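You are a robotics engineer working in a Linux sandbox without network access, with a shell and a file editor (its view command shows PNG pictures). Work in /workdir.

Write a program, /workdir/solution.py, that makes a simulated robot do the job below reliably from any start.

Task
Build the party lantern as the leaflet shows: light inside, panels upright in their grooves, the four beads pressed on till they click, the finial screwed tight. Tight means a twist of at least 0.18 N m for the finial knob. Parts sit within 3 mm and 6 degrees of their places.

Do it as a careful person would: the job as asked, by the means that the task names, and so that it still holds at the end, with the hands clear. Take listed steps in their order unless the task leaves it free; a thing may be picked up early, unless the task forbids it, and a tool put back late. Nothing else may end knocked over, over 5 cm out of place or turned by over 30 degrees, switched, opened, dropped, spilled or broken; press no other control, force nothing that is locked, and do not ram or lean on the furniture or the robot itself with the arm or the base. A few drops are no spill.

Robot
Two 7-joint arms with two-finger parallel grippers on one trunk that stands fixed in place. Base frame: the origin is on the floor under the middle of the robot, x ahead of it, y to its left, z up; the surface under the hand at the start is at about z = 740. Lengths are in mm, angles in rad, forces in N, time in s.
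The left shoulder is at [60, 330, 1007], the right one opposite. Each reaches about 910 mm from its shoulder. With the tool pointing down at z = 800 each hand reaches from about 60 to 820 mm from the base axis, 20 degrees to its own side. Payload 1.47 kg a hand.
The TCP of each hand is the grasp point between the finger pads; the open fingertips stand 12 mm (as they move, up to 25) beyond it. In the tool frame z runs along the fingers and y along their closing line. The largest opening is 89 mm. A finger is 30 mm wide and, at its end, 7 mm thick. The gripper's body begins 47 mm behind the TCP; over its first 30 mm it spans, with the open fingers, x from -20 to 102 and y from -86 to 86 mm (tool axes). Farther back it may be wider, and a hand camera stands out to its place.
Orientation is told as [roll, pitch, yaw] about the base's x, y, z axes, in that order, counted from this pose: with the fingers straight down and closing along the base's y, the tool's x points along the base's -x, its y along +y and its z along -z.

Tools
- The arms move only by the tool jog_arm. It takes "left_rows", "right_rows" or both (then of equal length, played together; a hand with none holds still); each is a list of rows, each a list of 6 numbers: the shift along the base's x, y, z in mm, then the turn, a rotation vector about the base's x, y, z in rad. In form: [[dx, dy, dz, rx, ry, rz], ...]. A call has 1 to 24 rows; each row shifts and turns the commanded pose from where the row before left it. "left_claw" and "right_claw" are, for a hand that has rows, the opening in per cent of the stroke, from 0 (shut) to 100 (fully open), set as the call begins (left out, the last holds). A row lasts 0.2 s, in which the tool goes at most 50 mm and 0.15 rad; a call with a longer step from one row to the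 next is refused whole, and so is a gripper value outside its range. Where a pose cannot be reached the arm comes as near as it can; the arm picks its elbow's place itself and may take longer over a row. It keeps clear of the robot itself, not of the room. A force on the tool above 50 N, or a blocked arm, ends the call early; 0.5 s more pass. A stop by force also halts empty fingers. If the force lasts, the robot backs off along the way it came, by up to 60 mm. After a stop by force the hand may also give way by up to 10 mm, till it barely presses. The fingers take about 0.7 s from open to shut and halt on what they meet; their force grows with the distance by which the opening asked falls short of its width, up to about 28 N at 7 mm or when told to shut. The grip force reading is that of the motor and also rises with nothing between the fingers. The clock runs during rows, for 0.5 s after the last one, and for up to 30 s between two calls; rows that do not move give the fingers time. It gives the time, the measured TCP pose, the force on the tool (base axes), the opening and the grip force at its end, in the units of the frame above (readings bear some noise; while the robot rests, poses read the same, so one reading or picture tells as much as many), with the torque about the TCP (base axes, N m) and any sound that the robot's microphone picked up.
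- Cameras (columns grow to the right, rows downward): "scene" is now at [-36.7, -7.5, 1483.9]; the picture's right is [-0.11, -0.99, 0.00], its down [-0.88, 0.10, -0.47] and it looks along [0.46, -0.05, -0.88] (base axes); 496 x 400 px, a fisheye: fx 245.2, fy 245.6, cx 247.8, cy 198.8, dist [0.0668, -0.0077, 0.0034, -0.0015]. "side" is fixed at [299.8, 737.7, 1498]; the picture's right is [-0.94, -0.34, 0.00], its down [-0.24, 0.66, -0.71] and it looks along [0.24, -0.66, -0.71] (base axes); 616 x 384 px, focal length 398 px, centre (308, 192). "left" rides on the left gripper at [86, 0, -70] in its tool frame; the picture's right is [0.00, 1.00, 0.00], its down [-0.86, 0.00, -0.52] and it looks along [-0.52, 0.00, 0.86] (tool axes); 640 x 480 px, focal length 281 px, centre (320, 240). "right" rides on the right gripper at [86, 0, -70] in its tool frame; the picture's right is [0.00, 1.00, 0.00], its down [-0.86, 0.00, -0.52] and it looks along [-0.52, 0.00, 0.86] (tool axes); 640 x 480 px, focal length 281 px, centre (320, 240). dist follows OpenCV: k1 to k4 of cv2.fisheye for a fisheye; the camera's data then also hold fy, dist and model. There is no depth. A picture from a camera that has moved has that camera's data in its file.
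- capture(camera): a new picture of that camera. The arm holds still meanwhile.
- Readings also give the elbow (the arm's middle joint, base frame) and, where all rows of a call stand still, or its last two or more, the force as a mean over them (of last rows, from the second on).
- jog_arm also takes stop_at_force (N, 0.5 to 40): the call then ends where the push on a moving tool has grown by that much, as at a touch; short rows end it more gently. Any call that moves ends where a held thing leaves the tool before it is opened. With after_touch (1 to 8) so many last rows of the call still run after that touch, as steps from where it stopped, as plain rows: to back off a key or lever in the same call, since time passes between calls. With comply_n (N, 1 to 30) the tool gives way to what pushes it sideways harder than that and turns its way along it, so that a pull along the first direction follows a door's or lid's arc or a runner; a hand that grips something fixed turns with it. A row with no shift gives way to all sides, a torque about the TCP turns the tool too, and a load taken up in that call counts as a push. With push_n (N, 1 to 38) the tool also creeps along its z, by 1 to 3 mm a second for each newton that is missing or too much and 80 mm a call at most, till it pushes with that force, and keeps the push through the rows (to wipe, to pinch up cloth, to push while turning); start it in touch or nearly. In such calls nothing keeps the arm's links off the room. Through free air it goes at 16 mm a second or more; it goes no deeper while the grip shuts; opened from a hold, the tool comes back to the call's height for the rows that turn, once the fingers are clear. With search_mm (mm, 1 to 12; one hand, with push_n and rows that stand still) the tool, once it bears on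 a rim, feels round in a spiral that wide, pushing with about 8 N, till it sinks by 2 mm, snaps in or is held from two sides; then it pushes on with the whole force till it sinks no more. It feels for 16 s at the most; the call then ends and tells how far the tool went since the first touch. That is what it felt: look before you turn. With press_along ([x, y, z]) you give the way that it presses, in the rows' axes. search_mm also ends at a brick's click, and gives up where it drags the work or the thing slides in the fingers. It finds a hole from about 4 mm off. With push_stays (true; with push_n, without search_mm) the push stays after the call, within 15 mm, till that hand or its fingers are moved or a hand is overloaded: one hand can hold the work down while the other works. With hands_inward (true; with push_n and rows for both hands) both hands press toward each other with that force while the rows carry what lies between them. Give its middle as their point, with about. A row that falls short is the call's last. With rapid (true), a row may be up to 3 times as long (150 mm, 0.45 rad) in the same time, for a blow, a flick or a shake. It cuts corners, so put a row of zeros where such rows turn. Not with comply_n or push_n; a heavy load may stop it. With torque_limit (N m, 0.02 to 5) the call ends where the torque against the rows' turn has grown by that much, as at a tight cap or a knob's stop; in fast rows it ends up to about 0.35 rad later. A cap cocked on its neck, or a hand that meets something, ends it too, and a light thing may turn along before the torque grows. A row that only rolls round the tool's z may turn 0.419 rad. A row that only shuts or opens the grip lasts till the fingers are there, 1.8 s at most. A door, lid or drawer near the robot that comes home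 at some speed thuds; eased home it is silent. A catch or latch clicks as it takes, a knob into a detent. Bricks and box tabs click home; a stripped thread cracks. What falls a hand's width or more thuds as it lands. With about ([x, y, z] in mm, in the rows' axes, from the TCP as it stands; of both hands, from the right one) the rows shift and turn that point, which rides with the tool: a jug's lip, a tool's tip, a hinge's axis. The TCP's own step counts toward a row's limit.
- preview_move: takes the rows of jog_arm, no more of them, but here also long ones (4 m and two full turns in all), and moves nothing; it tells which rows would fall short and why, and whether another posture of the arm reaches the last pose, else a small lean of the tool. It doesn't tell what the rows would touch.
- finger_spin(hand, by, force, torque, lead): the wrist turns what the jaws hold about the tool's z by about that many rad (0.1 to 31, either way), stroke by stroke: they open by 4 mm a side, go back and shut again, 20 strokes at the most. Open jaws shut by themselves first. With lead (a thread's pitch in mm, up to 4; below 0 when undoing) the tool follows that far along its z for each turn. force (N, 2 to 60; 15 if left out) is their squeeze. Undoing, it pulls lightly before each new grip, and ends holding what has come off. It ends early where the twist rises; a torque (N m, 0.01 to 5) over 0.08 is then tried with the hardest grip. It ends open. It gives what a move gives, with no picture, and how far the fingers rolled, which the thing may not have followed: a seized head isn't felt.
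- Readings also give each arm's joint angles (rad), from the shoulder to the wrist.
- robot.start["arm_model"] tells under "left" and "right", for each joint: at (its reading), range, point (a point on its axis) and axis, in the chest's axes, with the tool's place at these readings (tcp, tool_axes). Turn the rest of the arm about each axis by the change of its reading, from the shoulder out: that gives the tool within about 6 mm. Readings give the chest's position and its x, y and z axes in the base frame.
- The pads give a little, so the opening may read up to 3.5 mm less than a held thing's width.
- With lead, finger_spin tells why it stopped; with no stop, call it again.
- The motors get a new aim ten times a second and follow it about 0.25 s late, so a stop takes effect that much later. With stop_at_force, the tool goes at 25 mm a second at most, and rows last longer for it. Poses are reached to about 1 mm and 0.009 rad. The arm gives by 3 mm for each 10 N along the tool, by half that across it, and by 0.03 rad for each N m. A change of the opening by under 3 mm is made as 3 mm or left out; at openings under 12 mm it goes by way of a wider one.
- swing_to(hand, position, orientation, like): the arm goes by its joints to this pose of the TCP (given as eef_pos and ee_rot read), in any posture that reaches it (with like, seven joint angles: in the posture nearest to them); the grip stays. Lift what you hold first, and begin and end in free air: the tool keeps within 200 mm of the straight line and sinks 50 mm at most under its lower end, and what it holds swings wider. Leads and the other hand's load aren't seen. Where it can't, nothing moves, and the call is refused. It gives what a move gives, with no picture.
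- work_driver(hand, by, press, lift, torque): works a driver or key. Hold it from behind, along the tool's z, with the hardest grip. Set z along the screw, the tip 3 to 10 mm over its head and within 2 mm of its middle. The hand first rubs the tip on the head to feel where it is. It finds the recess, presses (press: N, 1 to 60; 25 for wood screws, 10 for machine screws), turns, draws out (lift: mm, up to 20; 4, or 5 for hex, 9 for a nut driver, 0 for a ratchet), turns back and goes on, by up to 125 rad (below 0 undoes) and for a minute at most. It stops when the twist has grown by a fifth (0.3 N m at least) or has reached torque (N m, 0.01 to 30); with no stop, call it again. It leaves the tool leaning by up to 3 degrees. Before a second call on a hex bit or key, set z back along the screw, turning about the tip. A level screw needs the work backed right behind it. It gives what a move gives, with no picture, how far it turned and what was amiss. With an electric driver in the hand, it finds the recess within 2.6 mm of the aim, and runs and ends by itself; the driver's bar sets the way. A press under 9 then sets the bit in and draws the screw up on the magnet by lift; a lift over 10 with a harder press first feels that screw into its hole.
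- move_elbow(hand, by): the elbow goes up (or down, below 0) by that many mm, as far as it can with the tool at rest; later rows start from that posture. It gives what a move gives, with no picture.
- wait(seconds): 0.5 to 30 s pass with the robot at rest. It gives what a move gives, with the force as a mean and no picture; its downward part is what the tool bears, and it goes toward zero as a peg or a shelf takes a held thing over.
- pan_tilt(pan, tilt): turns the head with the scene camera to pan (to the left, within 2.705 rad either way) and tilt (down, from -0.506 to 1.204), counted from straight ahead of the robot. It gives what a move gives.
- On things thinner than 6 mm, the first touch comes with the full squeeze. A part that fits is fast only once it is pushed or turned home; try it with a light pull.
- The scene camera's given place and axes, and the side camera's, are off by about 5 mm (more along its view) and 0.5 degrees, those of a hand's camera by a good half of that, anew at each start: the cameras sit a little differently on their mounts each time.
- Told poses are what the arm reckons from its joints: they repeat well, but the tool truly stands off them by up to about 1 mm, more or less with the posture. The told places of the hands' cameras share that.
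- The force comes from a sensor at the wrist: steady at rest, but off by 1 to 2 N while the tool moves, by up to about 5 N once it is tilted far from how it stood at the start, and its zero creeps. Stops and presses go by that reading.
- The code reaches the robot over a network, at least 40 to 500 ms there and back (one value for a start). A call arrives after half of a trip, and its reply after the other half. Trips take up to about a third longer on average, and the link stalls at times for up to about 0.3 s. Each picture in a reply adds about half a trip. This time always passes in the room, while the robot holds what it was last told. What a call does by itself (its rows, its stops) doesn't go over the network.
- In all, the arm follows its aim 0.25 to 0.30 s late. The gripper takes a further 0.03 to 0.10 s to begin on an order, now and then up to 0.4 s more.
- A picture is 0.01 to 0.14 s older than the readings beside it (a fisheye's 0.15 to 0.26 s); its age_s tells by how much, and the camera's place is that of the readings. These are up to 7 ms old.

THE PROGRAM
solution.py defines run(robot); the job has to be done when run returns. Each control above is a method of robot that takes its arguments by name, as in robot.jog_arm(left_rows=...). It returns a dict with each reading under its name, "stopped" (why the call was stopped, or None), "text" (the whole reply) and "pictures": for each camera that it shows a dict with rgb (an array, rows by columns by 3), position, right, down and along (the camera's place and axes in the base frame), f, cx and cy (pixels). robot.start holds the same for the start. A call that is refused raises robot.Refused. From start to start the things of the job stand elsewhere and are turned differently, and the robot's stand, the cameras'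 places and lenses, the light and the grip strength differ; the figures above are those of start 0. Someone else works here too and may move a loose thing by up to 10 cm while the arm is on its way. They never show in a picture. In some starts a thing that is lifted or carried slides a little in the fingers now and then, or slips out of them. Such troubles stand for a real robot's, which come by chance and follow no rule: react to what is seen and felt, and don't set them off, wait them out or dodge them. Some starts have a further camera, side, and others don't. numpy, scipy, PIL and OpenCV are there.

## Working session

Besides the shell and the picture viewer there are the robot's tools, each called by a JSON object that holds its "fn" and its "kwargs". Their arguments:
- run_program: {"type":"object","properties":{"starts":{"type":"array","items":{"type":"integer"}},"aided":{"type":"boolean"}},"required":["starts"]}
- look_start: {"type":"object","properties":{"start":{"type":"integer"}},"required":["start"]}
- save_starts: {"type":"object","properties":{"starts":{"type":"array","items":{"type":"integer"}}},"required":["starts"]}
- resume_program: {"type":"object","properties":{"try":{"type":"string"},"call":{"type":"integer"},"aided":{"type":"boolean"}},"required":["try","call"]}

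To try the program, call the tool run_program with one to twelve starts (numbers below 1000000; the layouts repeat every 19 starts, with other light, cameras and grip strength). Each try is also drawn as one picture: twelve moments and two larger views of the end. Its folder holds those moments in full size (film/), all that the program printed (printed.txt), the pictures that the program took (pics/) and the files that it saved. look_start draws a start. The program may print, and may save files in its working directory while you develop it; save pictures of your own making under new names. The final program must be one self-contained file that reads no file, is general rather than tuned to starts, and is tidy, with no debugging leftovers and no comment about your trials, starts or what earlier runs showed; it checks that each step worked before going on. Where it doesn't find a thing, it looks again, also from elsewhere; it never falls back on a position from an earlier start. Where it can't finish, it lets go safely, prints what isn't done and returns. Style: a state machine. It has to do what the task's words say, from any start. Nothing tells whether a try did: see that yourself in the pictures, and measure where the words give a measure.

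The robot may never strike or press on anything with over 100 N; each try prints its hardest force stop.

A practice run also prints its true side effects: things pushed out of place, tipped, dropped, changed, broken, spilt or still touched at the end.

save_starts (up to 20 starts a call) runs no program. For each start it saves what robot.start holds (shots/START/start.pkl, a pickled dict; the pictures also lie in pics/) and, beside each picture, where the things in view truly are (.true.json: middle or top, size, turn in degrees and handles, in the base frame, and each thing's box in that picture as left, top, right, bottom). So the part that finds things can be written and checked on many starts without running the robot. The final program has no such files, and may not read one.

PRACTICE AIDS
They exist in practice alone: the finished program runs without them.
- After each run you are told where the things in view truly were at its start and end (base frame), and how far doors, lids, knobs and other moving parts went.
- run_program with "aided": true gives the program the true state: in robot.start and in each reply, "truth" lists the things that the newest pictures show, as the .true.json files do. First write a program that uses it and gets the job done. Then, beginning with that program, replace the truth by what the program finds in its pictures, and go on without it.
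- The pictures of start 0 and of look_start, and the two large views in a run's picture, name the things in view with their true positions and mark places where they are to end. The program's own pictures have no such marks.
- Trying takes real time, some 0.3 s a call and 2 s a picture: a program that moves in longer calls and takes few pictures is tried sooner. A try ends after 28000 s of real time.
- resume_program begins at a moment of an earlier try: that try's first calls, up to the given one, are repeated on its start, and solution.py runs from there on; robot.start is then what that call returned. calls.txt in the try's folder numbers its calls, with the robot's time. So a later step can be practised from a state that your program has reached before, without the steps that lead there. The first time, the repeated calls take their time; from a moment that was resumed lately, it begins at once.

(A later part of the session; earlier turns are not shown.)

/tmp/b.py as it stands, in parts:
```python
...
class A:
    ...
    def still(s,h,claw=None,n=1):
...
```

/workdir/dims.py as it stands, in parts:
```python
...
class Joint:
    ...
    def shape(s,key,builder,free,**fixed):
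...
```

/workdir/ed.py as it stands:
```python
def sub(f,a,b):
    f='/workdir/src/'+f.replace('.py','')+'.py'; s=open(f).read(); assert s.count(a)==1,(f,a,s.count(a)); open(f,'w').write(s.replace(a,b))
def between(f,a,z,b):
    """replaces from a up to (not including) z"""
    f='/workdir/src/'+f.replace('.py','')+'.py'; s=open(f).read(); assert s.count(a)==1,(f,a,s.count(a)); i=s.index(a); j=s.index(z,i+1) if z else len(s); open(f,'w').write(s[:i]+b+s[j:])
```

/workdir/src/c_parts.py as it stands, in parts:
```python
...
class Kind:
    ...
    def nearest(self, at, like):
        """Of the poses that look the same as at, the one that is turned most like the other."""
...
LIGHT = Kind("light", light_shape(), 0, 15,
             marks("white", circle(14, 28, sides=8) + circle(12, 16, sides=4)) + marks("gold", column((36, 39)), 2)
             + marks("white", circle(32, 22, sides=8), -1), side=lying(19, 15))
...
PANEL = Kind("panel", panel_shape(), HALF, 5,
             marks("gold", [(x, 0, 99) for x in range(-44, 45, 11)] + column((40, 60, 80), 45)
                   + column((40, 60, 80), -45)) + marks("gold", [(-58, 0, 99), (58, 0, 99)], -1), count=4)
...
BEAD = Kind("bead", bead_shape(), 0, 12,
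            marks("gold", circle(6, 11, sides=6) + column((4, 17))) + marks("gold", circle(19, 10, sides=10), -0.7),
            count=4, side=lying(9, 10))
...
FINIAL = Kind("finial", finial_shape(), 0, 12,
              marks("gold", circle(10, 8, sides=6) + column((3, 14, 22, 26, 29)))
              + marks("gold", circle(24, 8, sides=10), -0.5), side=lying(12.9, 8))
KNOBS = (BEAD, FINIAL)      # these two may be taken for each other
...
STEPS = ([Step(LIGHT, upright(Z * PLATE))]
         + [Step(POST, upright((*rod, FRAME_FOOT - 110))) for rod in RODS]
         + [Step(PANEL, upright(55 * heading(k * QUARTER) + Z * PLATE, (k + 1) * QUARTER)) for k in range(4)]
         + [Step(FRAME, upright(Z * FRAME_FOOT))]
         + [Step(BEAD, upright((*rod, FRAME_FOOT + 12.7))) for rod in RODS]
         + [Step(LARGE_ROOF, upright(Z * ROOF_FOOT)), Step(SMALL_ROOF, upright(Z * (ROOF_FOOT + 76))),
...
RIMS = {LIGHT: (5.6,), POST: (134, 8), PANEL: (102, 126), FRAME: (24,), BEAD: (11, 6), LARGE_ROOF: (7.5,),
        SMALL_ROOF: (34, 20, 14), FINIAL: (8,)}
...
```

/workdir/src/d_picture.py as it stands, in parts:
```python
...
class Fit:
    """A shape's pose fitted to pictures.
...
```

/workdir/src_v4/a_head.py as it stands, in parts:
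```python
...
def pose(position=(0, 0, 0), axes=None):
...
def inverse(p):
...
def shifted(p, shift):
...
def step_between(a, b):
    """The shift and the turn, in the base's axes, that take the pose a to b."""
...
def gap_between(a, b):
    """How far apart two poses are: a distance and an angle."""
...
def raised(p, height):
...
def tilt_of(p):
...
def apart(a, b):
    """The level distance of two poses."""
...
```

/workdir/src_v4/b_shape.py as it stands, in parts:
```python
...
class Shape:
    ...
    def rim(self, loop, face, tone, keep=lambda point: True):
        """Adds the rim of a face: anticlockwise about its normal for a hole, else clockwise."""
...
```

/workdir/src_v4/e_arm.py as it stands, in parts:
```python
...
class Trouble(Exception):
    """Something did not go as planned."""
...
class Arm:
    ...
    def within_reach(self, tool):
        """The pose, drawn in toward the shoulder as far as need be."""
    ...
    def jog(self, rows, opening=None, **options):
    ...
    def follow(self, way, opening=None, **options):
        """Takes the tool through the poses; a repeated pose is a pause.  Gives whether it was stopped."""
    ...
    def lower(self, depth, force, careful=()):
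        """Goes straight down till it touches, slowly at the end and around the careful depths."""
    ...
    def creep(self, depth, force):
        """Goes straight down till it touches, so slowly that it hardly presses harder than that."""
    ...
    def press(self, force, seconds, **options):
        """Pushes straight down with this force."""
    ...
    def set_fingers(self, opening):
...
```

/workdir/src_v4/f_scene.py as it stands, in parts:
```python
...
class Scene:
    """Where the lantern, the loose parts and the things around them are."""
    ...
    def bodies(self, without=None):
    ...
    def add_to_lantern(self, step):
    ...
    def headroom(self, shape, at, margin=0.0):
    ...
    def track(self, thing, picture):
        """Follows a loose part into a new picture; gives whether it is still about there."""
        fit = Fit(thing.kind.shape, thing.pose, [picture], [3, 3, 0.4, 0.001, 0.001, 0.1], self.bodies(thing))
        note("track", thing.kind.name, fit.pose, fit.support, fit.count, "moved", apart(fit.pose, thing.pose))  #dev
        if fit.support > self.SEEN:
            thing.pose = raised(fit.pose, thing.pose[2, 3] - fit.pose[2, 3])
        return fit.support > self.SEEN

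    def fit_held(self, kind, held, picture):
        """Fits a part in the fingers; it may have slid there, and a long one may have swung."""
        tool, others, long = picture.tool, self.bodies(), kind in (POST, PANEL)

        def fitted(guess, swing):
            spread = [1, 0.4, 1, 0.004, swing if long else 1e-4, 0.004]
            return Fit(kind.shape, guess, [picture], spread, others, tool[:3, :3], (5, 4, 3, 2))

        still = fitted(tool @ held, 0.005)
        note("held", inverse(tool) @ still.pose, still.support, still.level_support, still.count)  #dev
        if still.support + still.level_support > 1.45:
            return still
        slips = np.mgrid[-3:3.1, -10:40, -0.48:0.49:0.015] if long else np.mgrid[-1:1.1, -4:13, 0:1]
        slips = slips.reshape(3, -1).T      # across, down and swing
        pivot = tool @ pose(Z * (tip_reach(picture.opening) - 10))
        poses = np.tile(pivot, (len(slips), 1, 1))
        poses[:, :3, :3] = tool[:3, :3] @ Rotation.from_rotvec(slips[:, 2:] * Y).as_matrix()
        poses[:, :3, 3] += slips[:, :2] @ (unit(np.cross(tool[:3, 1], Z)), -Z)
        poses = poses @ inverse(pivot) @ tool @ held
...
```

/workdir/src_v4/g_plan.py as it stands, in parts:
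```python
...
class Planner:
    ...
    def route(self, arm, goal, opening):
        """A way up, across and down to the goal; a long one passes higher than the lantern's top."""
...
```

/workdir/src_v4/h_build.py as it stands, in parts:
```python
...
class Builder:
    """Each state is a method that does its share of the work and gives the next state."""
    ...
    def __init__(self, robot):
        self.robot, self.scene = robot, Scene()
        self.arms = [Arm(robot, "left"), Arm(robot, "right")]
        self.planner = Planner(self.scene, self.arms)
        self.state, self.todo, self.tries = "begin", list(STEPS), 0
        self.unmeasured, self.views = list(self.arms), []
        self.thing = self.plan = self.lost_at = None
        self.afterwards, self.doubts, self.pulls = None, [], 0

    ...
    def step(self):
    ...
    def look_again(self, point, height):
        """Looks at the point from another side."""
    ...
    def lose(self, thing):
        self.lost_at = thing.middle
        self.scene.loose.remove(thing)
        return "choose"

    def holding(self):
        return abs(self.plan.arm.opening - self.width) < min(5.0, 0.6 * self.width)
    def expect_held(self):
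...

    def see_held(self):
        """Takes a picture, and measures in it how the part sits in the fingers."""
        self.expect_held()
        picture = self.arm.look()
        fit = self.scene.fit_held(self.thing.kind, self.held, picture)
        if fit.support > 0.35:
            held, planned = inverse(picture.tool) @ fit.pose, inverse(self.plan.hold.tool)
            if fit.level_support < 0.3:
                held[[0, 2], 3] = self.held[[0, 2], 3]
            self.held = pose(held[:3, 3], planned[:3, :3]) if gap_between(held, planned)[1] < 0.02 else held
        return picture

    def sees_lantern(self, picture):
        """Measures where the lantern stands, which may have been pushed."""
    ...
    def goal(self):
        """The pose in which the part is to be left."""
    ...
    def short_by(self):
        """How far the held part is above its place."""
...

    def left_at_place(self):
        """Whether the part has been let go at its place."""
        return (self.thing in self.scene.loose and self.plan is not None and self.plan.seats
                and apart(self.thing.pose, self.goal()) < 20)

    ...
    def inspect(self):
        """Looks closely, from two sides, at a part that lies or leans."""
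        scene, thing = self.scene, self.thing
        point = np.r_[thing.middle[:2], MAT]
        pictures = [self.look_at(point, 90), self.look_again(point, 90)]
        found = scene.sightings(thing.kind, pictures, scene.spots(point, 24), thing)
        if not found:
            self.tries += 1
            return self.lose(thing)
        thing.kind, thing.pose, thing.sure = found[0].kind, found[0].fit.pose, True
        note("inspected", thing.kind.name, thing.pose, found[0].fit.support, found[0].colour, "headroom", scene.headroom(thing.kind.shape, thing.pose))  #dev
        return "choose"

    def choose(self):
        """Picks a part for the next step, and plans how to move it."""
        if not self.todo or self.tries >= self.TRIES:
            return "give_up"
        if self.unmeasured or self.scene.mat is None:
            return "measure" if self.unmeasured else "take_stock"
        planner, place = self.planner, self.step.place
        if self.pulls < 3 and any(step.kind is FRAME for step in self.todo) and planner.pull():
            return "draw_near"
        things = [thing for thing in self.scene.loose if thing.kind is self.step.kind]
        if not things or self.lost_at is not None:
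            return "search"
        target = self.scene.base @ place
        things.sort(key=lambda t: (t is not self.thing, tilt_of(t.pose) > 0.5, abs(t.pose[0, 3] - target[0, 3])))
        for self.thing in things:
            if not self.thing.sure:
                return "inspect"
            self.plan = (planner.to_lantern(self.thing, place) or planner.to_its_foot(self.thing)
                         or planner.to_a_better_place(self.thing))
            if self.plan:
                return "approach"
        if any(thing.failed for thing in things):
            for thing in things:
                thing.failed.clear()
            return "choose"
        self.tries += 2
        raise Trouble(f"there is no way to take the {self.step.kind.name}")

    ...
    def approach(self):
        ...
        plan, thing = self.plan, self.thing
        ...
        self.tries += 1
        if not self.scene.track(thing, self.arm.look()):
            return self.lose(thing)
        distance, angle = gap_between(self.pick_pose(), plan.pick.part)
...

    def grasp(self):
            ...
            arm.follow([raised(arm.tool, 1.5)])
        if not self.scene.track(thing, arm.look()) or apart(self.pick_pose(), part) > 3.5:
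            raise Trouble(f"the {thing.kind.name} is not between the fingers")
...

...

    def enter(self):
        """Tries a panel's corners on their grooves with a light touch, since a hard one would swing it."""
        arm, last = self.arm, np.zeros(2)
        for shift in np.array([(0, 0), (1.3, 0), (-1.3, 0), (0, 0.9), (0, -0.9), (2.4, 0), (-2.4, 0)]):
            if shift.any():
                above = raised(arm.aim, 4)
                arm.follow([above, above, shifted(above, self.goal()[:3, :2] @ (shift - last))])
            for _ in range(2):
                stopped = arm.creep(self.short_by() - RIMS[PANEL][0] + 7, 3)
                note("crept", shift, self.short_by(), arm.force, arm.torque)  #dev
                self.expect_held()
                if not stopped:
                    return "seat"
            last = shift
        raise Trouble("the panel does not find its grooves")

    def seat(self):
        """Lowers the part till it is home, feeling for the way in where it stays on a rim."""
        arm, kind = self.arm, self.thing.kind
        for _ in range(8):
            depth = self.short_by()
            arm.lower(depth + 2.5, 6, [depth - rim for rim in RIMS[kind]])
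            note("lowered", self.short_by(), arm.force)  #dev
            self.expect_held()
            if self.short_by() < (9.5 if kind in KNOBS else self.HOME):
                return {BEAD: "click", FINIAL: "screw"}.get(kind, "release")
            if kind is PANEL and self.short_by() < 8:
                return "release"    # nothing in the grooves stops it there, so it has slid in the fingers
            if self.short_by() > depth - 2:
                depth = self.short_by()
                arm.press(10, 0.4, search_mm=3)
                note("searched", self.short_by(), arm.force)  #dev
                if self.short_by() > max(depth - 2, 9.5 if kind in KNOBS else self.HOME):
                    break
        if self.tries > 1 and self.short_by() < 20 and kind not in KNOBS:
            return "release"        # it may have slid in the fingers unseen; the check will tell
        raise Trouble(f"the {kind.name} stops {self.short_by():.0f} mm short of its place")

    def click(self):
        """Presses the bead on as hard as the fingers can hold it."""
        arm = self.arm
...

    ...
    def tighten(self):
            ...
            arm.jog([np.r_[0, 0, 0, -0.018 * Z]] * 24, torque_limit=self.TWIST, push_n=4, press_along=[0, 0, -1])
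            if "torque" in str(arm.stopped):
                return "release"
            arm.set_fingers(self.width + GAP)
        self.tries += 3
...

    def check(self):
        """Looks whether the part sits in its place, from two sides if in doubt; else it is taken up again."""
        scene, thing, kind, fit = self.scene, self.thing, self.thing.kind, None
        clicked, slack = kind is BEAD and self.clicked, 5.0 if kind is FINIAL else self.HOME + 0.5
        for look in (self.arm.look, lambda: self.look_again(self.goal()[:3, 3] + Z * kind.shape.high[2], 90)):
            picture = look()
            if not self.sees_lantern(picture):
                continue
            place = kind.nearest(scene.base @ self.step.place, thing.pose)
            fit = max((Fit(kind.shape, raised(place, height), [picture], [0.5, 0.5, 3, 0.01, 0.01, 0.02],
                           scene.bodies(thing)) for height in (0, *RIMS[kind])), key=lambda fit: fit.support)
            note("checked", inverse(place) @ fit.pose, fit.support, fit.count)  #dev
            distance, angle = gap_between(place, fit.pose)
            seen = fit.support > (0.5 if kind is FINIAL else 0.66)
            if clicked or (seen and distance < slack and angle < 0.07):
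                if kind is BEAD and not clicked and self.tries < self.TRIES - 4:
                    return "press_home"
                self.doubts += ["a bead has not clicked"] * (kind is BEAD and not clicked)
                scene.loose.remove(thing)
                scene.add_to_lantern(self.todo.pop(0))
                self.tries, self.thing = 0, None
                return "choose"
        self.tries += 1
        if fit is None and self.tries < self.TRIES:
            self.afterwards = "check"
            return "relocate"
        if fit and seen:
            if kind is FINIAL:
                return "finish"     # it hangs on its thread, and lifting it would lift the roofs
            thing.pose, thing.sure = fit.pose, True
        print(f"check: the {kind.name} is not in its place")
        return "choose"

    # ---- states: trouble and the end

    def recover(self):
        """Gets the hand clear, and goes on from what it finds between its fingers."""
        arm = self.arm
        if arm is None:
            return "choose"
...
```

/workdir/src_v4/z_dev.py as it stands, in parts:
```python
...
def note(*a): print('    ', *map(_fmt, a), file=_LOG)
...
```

View /workdir/v/a.png

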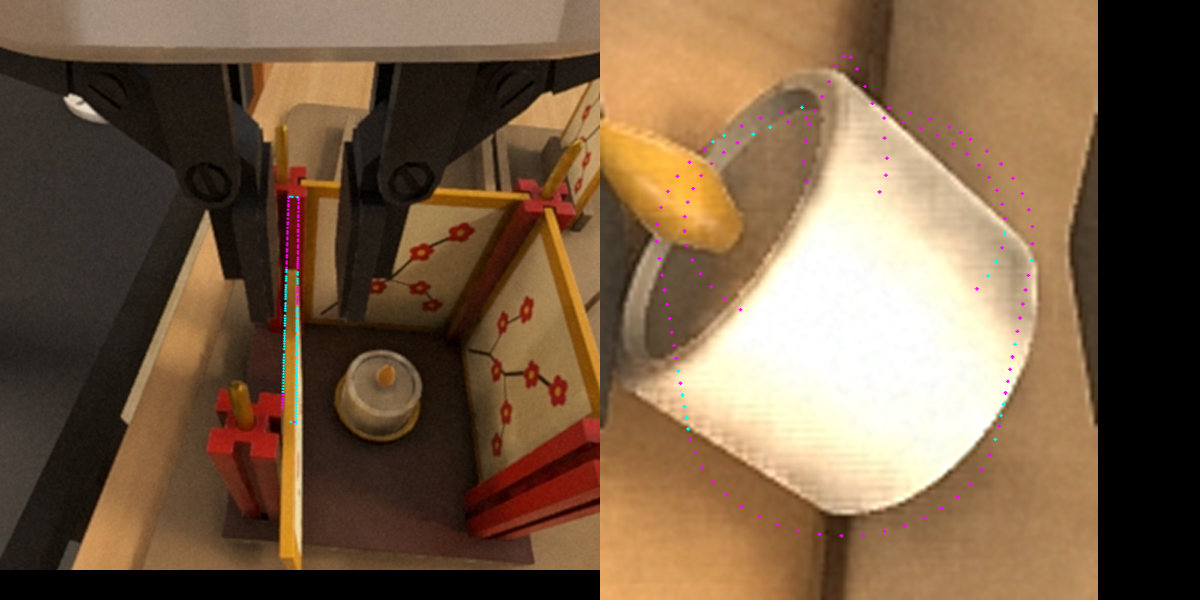

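```bash
cd /workdir && cat > e1.py <<'EOF'
from ed import *
sub('f_scene','''        """Follows a loose part into a new picture; gives whether it is still about there."""''',
 '''        """Follows a loose part into a new picture; gives the support for it being still about there."""''')
sub('f_scene','''            thing.pose = raised(fit.pose, thing.pose[2, 3] - fit.pose[2, 3])
        return fit.support > self.SEEN
''','''            thing.pose = raised(fit.pose, thing.pose[2, 3] - fit.pose[2, 3])
        return fit.support
''')
sub('f_scene','''    def fit_held(self, kind, held, picture):''','''    def fit_held(self, kind, held, picture, carried):''')
sub('f_scene','''        """Fits a part in the fingers; it may have slid there, and a long one may have swung."""''',
 '''        """Fits a part in the fingers; once carried it may have slid there, and a long one may have swung."""''')
sub('f_scene','''        if still.support + still.level_support > 1.45:''','''        if not carried or still.support + still.level_support > 1.45:''')
sub('h_build','''    def see_held(self):''','''    def see_held(self, carried=True):''')
sub('h_build','''self.held, picture)
        if fit.support > 0.35:''','''self.held, picture, carried)
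        if fit.support > 0.35:''')
sub('h_build','''        thing.failed.clear()
        self.see_held()
''','''        thing.failed.clear()
        self.see_held(carried=False)
''')
sub('h_build','''        if not self.scene.track(thing, self.arm.look()):
''','''        if self.scene.track(thing, self.arm.look()) < Scene.SEEN:
''')
sub('h_build','''        if not self.scene.track(thing, arm.look()) or apart''','''        if self.scene.track(thing, arm.look()) < 0.3 or apart''')
sub('h_build','''        self.scene.loose.remove(thing)
        if arm.follow([raised(arm.aim, 12)''','''        self.scene.loose.remove(thing)
        if thing.kind is FINIAL and plan.seats and apart(part, self.goal()) < 5:
            return "screw"          # it sits on its thread, and lifting it would lift the roofs
        if arm.follow([raised(arm.aim, 12)''')
between('h_build','''    def enter(self):''','''    def click(self):''','''    def enter(self):
        """Tries a panel's corners on their grooves with a light touch, since a hard one would swing it."""
        arm, last = self.arm, np.zeros(2)
        depth = 7 + np.clip((self.held - inverse(self.plan.hold.tool))[2, 3], 0, 25)    # enough, slid or not
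        for shift in np.array([(0, 0), (1.3, 0), (-1.3, 0), (0, 0.9), (0, -0.9), (2.5, 0), (-2.5, 0), (4, 0), (-4, 0)]):
            if shift.any():
                above = raised(arm.aim, 4)
                arm.follow([above, above, shifted(above, self.goal()[:3, :2] @ (shift - last))])
            for _ in range(2):
                stopped = arm.creep(self.short_by() - RIMS[PANEL][0] + depth, 3)
                note("crept", shift, self.short_by(), arm.force, arm.torque)  #dev
                self.expect_held()
                if not stopped:
                    return "seat"
            last = shift
        raise Trouble("the panel does not find its grooves")

    def seat(self):
        """Lowers the part till it is home, feeling for the way in where it stays on a rim."""
        arm, kind = self.arm, self.thing.kind
        home = 9.5 if kind in KNOBS else 8 if kind is PANEL else self.HOME      # nothing stops a panel that low
        for _ in range(8):
            depth = self.short_by()
            arm.lower(depth + 2.5, 6, [depth - rim for rim in RIMS[kind]])
            note("lowered", self.short_by(), arm.force)  #dev
            self.expect_held()
            if self.short_by() < home:
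                return {BEAD: "click", FINIAL: "screw"}.get(kind, "release")
            if self.short_by() > depth - 2:
                depth = self.short_by()
                if kind is not PANEL:
                    arm.press(10, 0.4, search_mm=3)
                    note("searched", self.short_by(), arm.force)  #dev
                if self.short_by() > max(depth - 2, home):
                    break
        if self.tries > 1 and self.short_by() < 20 and kind not in KNOBS:
            return "release"        # it may have slid in the fingers unseen; the check will tell
        raise Trouble(f"the {kind.name} stops {self.short_by():.0f} mm short of its place")

''')
sub('h_build','''            if "torque" in str(arm.stopped):
                return "release"
''','''            self.tight = "torque" in str(arm.stopped)
            if self.tight:
                return "release"
''')
sub('h_build','''self.afterwards, self.doubts, self.pulls = None, [], 0''','''self.afterwards, self.doubts, self.pulls, self.tight = None, [], 0, False''')
between('h_build','''    def check(self):''','''    # ---- states: trouble''','''    def check(self):
        """Looks whether the part sits in its place, from two sides if in doubt; else it is taken up again."""
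        scene, thing, kind, placed = self.scene, self.thing, self.thing.kind, False
        for look in (self.arm.look, lambda: self.look_again(self.goal()[:3, 3] + Z * kind.shape.high[2], 90)):
            picture = look()
            placed |= self.sees_lantern(picture)
            place = kind.nearest(scene.base @ self.step.place, thing.pose)
            fit = max((Fit(kind.shape, raised(place, height), [picture], [0.5, 0.5, 3, 0.01, 0.01, 0.02],
                           scene.bodies(thing)) for height in (0, *RIMS[kind])), key=lambda fit: fit.support)
            note("checked", inverse(place) @ fit.pose, fit.support, fit.count)  #dev
            seen = fit.support > (0.8 if not placed else 0.5 if kind is FINIAL else 0.66)
            if seen:
                thing.pose, thing.sure = fit.pose, True
            if (seen and self.in_place(fit.pose)) or (kind is BEAD and self.clicked):
                return "tick_off"
        self.tries += 1
        if self.tight and not thing.sure:
            return "tick_off"       # the twist has told that it is on
        if not placed and self.tries < self.TRIES:
            self.afterwards = "check"
            return "relocate"
        print(f"check: the {kind.name} is not in its place")
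        return "choose"

    def tick_off(self):
        """Goes on to the next step, once a bead has clicked and the finial is tight."""
        kind = self.thing.kind
        if kind is BEAD and not self.clicked:
            if self.tries < self.TRIES - 4:
                return "press_home"
            self.doubts.append("a bead has not clicked")
        if kind is FINIAL and not self.tight:
            return "choose"
        self.scene.loose.remove(self.thing)
        self.scene.add_to_lantern(self.todo.pop(0))
        self.tries, self.thing = 0, None
        return "choose"

''')
sub('h_build','''    def left_at_place(self):''','''    def in_place(self, at):
        """Whether a pose is that of this step's part in the lantern."""
        kind = self.step.kind
        distance, angle = gap_between(kind.nearest(self.scene.base @ self.step.place, at), at)
        return distance < (5.0 if kind is FINIAL else self.HOME + 0.5) and angle < 0.07

    def left_at_place(self):''')
sub('h_build','''scene.headroom(thing.kind.shape, thing.pose))  #dev
        return "choose"
''','''scene.headroom(thing.kind.shape, thing.pose))  #dev
        done = thing.kind is self.step.kind and self.left_at_place() and self.in_place(thing.pose)
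        return "tick_off" if done else "choose"
''')
EOF
python3 e1.py && grep -n "fit_held\|see_held" t*.py | head; cat build.py | head -50
```

```text
t10.py:1:"""held parts: collects (run, call, kind, held-before, truth) for all see_held pictures"""
t11.py:15:    t0=time.time(); f=b.scene.fit_held(kind.shape,held,tip_reach(GRIPS[kind].width)-8,p); dt=time.time()-t0
t13.py:9:        f=b.scene.fit_held(kind,h['held'],p); mid=apply(f.pose,kind.shape.middle); tag='%s %d %s lean%.0f'%(h['run'][9:],h['n'],h['st'],math.degrees(h['lean']))
t13.py:17:        g=b.scene.fit_held(kind,guess,p); d=step_between(inverse(p.tool)@f.pose,inverse(p.tool)@g.pose)
t16.py:22:            p=r.pic(n,b); f=b.scene.fit_held(kind,held,p); h=inverse(p.tool)@f.pose
t2.py:1:"""pretend slides: give fit_held a wrong prior"""
t2.py:14:        f=b.scene.fit_held(th.kind.shape,prior,16,p); e=step_between(held,inverse(p.tool)@f.pose)
"""build.py [final] [--stop EXPR] [--resume RUN CALL [STATE]] [--patch CODE]"""
import glob,sys,argparse,pickle,base64
a=argparse.ArgumentParser(); a.add_argument('final',nargs='?'); a.add_argument('--stop',default='False'); a.add_argument('--resume',nargs='+'); a.add_argument('--patch',default='pass'); a.add_argument('--extra'); a=a.parse_args()
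s=''.join(open(f).read() for f in sorted(glob.glob('/workdir/src/[a-y]_*.py')))
if a.final: s=''.join(l for l in s.splitlines(True) if not l.rstrip().endswith('#dev'))
else:
    s+=open('/workdir/src/z_dev.py').read()+f'def STOP(b): return {a.stop}\ndef PATCH(b):\n    {a.patch}\n'
    if a.resume:
        S=pickle.load(open(f'/workdir/runs/{a.resume[0]}/states.pkl','rb')); k=[k for k in S if k[0]==int(a.resume[1]) and (len(a.resume)<3 or k[1]==a.resume[2])][0]; print(k)
        s+=f'RESUME=({k[0]},{base64.b64encode(S[k])!r})\n'
    else: s+='RESUME=None\n'
    if a.extra: s+=open(a.extra).read()
compile(s,'solution.py','exec'); open('/workdir/solution.py','w').write(s); print(len(s.splitlines()),'lines')
```

```bash
cd /workdir && cat > e1.py <<'EOF'
from ed import *
sub('h_build','''        if thing.kind is FINIAL and plan.seats and apart(part, self.goal()) < 5:
''','''        if thing.kind is FINIAL and plan.seats and gap_between(part, self.goal())[0] < 10 and tilt_of(part) < 0.1:
''')
EOF
python3 e1.py; sed -i 's/fit_held(kind,held,p)/fit_held(kind,held,p,n>c["ns"][0])/' t16.py
cat > mkdrops.py <<'EOF'
import pickle,numpy as np,sys
rng=np.random.default_rng(int(sys.argv[1])); D={}
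for i,s in enumerate(map(int,sys.argv[2:])):
    k=tuple(int(round(v)) for v in pickle.load(open(f'shots/{s}/start.pkl','rb'))['left_eef_pos'])
    if i<4: steps=[0,rng.integers(1,3),rng.integers(3,5),5+i]
    else: steps=[x for x in (rng.integers(0,5),9,rng.integers(10,12),rng.integers(12,14),14,15,16) if rng.random()<.65]
    D[k]={int(x):round(float(rng.uniform(.05,1)),2) for x in steps}; print(s,D[k])
open('x_drops.py','w').write('DROPS=%r\n'%D+'''
_carry,_search=Builder.carry,Builder.search
def carry(self):
    if not hasattr(self,'drops'):
        p=np.array(self.robot.start['left_eef_pos']); self.drops=dict(DROPS[min(DROPS,key=lambda k:np.linalg.norm(p-k))])
    f=self.drops.pop(len(STEPS)-len(self.todo),None) if self.plan.seats else None
    if f is None: return _carry(self)
    arm=self.plan.arm; hover=raised(self.goal(),self.plan.put.lift)@inverse(self.held)
    way=self.planner.route(arm,arm.within_reach(raised(hover,16)),arm.opening); n=int(f*(len(way)-1))
    rows=[]
    for a,b in zip([arm.aim,*way],way):
        st=step_between(a,b); c=math.ceil(max(np.linalg.norm(st[:3])/49,np.linalg.norm(st[3:])/0.148,0.9)); rows+=[st/c]*c
    n=min(int(f*len(rows)),len(rows)-1)
    for i in range(0,n,24): arm.jog(rows[i:min(n,i+24)])
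    note('FORCED DROP',self.thing.kind.name,f,arm.tool@self.held)
    arm.jog(rows[n:n+3],self.width+10); arm.set_fingers(0)
    raise Trouble('forced drop')
def search(self):
    try: return _search(self)
    except Trouble as t:
        note('LOST',t)
        if self.step.kind not in (LIGHT,BEAD): raise SystemExit
        st=self.todo.pop(0); self.scene.add_to_lantern(st); self.tries,self.thing=0,None
        return 'choose'
Builder.carry,Builder.search=carry,search
''')
EOF
python3 mkdrops.py 1 0 1 2 3 4 6 7 8 9 11 12 14 && python3 build.py --extra x_drops.py --stop "b.state=='screw' or b.robot.clock>1300" && cat t_run.py | head -40
```

```text
0 {0: 0.95, 1: 0.19, 4: 0.95, 5: 0.35}
1 {0: 0.84, 2: 0.44, 3: 0.57, 6: 0.08}
2 {0: 0.56, 2: 0.36, 4: 0.8, 7: 0.34}
3 {0: 0.18, 1: 0.43, 3: 0.24, 8: 0.3}
4 {0: 0.97, 14: 0.54, 15: 0.16, 16: 0.64}
6 {1: 0.86, 10: 0.61, 13: 0.3, 14: 0.85, 15: 0.53, 16: 0.54}
7 {12: 0.86, 15: 0.87, 16: 0.88}
8 {0: 0.66, 9: 0.81, 10: 0.97, 15: 0.19, 16: 0.51}
9 {1: 0.28, 9: 0.78}
11 {9: 0.22, 12: 0.43, 14: 0.06, 15: 0.3}
12 {2: 0.82, 9: 0.37, 14: 0.57, 16: 0.24}
14 {0: 0.41, 9: 0.45, 11: 0.68, 13: 0.48, 16: 0.61}
2223 lines
"""dry run up to the first call"""
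import runpy,pickle,os
os.makedirs('/tmp/dry',exist_ok=True); os.chdir('/tmp/dry')
m=runpy.run_path('/workdir/solution.py')
class R:
    class Refused(Exception): pass
    start=pickle.load(open('/workdir/shots/4/start.pkl','rb'))
    def __getattr__(s,n):
        def f(**k): print('CALL',n,str(k)[:200]); raise SystemExit
        return f
m['run'](R()); print(open('log.txt').read())
```

```bash
cd /workdir && head -c 900 x_drops.py | head -1 | grep -o '([0-9, ]*):' | tr '\n' ' '; python3 t_run.py | cut -c1-200
```

```text
(359, 292, 1094): (395, 241, 1048): (406, 223, 1033): (415, 206, 1037): (359, 158, 1103): (405, 225, 1042): (433, 164, 1049): (443, 135, 996): (403, 228, 1078): (401, 232, 1104): (377, 268, 1084): (411, 213, 1081): CALL jog_arm {'right_rows': [[0.0, 0.0, 30.873760965927204, 0.0, 0.0, 0.0], [0.0, 0.0, 30.873760965927204, 0.0, 0.0, 0.0], [0.0, 0.0, 0.0, 0.0, 0.0, 0.0], [-10.89723726064642, -28.485210257191127, 0.0
stopped for development
== begin call 0 clock 0 real 0 cpu 1 light 17 tries 0
     find lantern (487.8,3.2,747.9 y28.0 t0.3) 0.90 (487.8,3.3,747.9 y28.0 t0.3) 0.89 (487.8,3.3,747.9 y28.0 t0.3) 0.90 (487.8,3.2,747.9 y28.0 t0.3) 0.90
== measure call 0 clock 0 real 1 cpu 1 light 17 tries 0
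```

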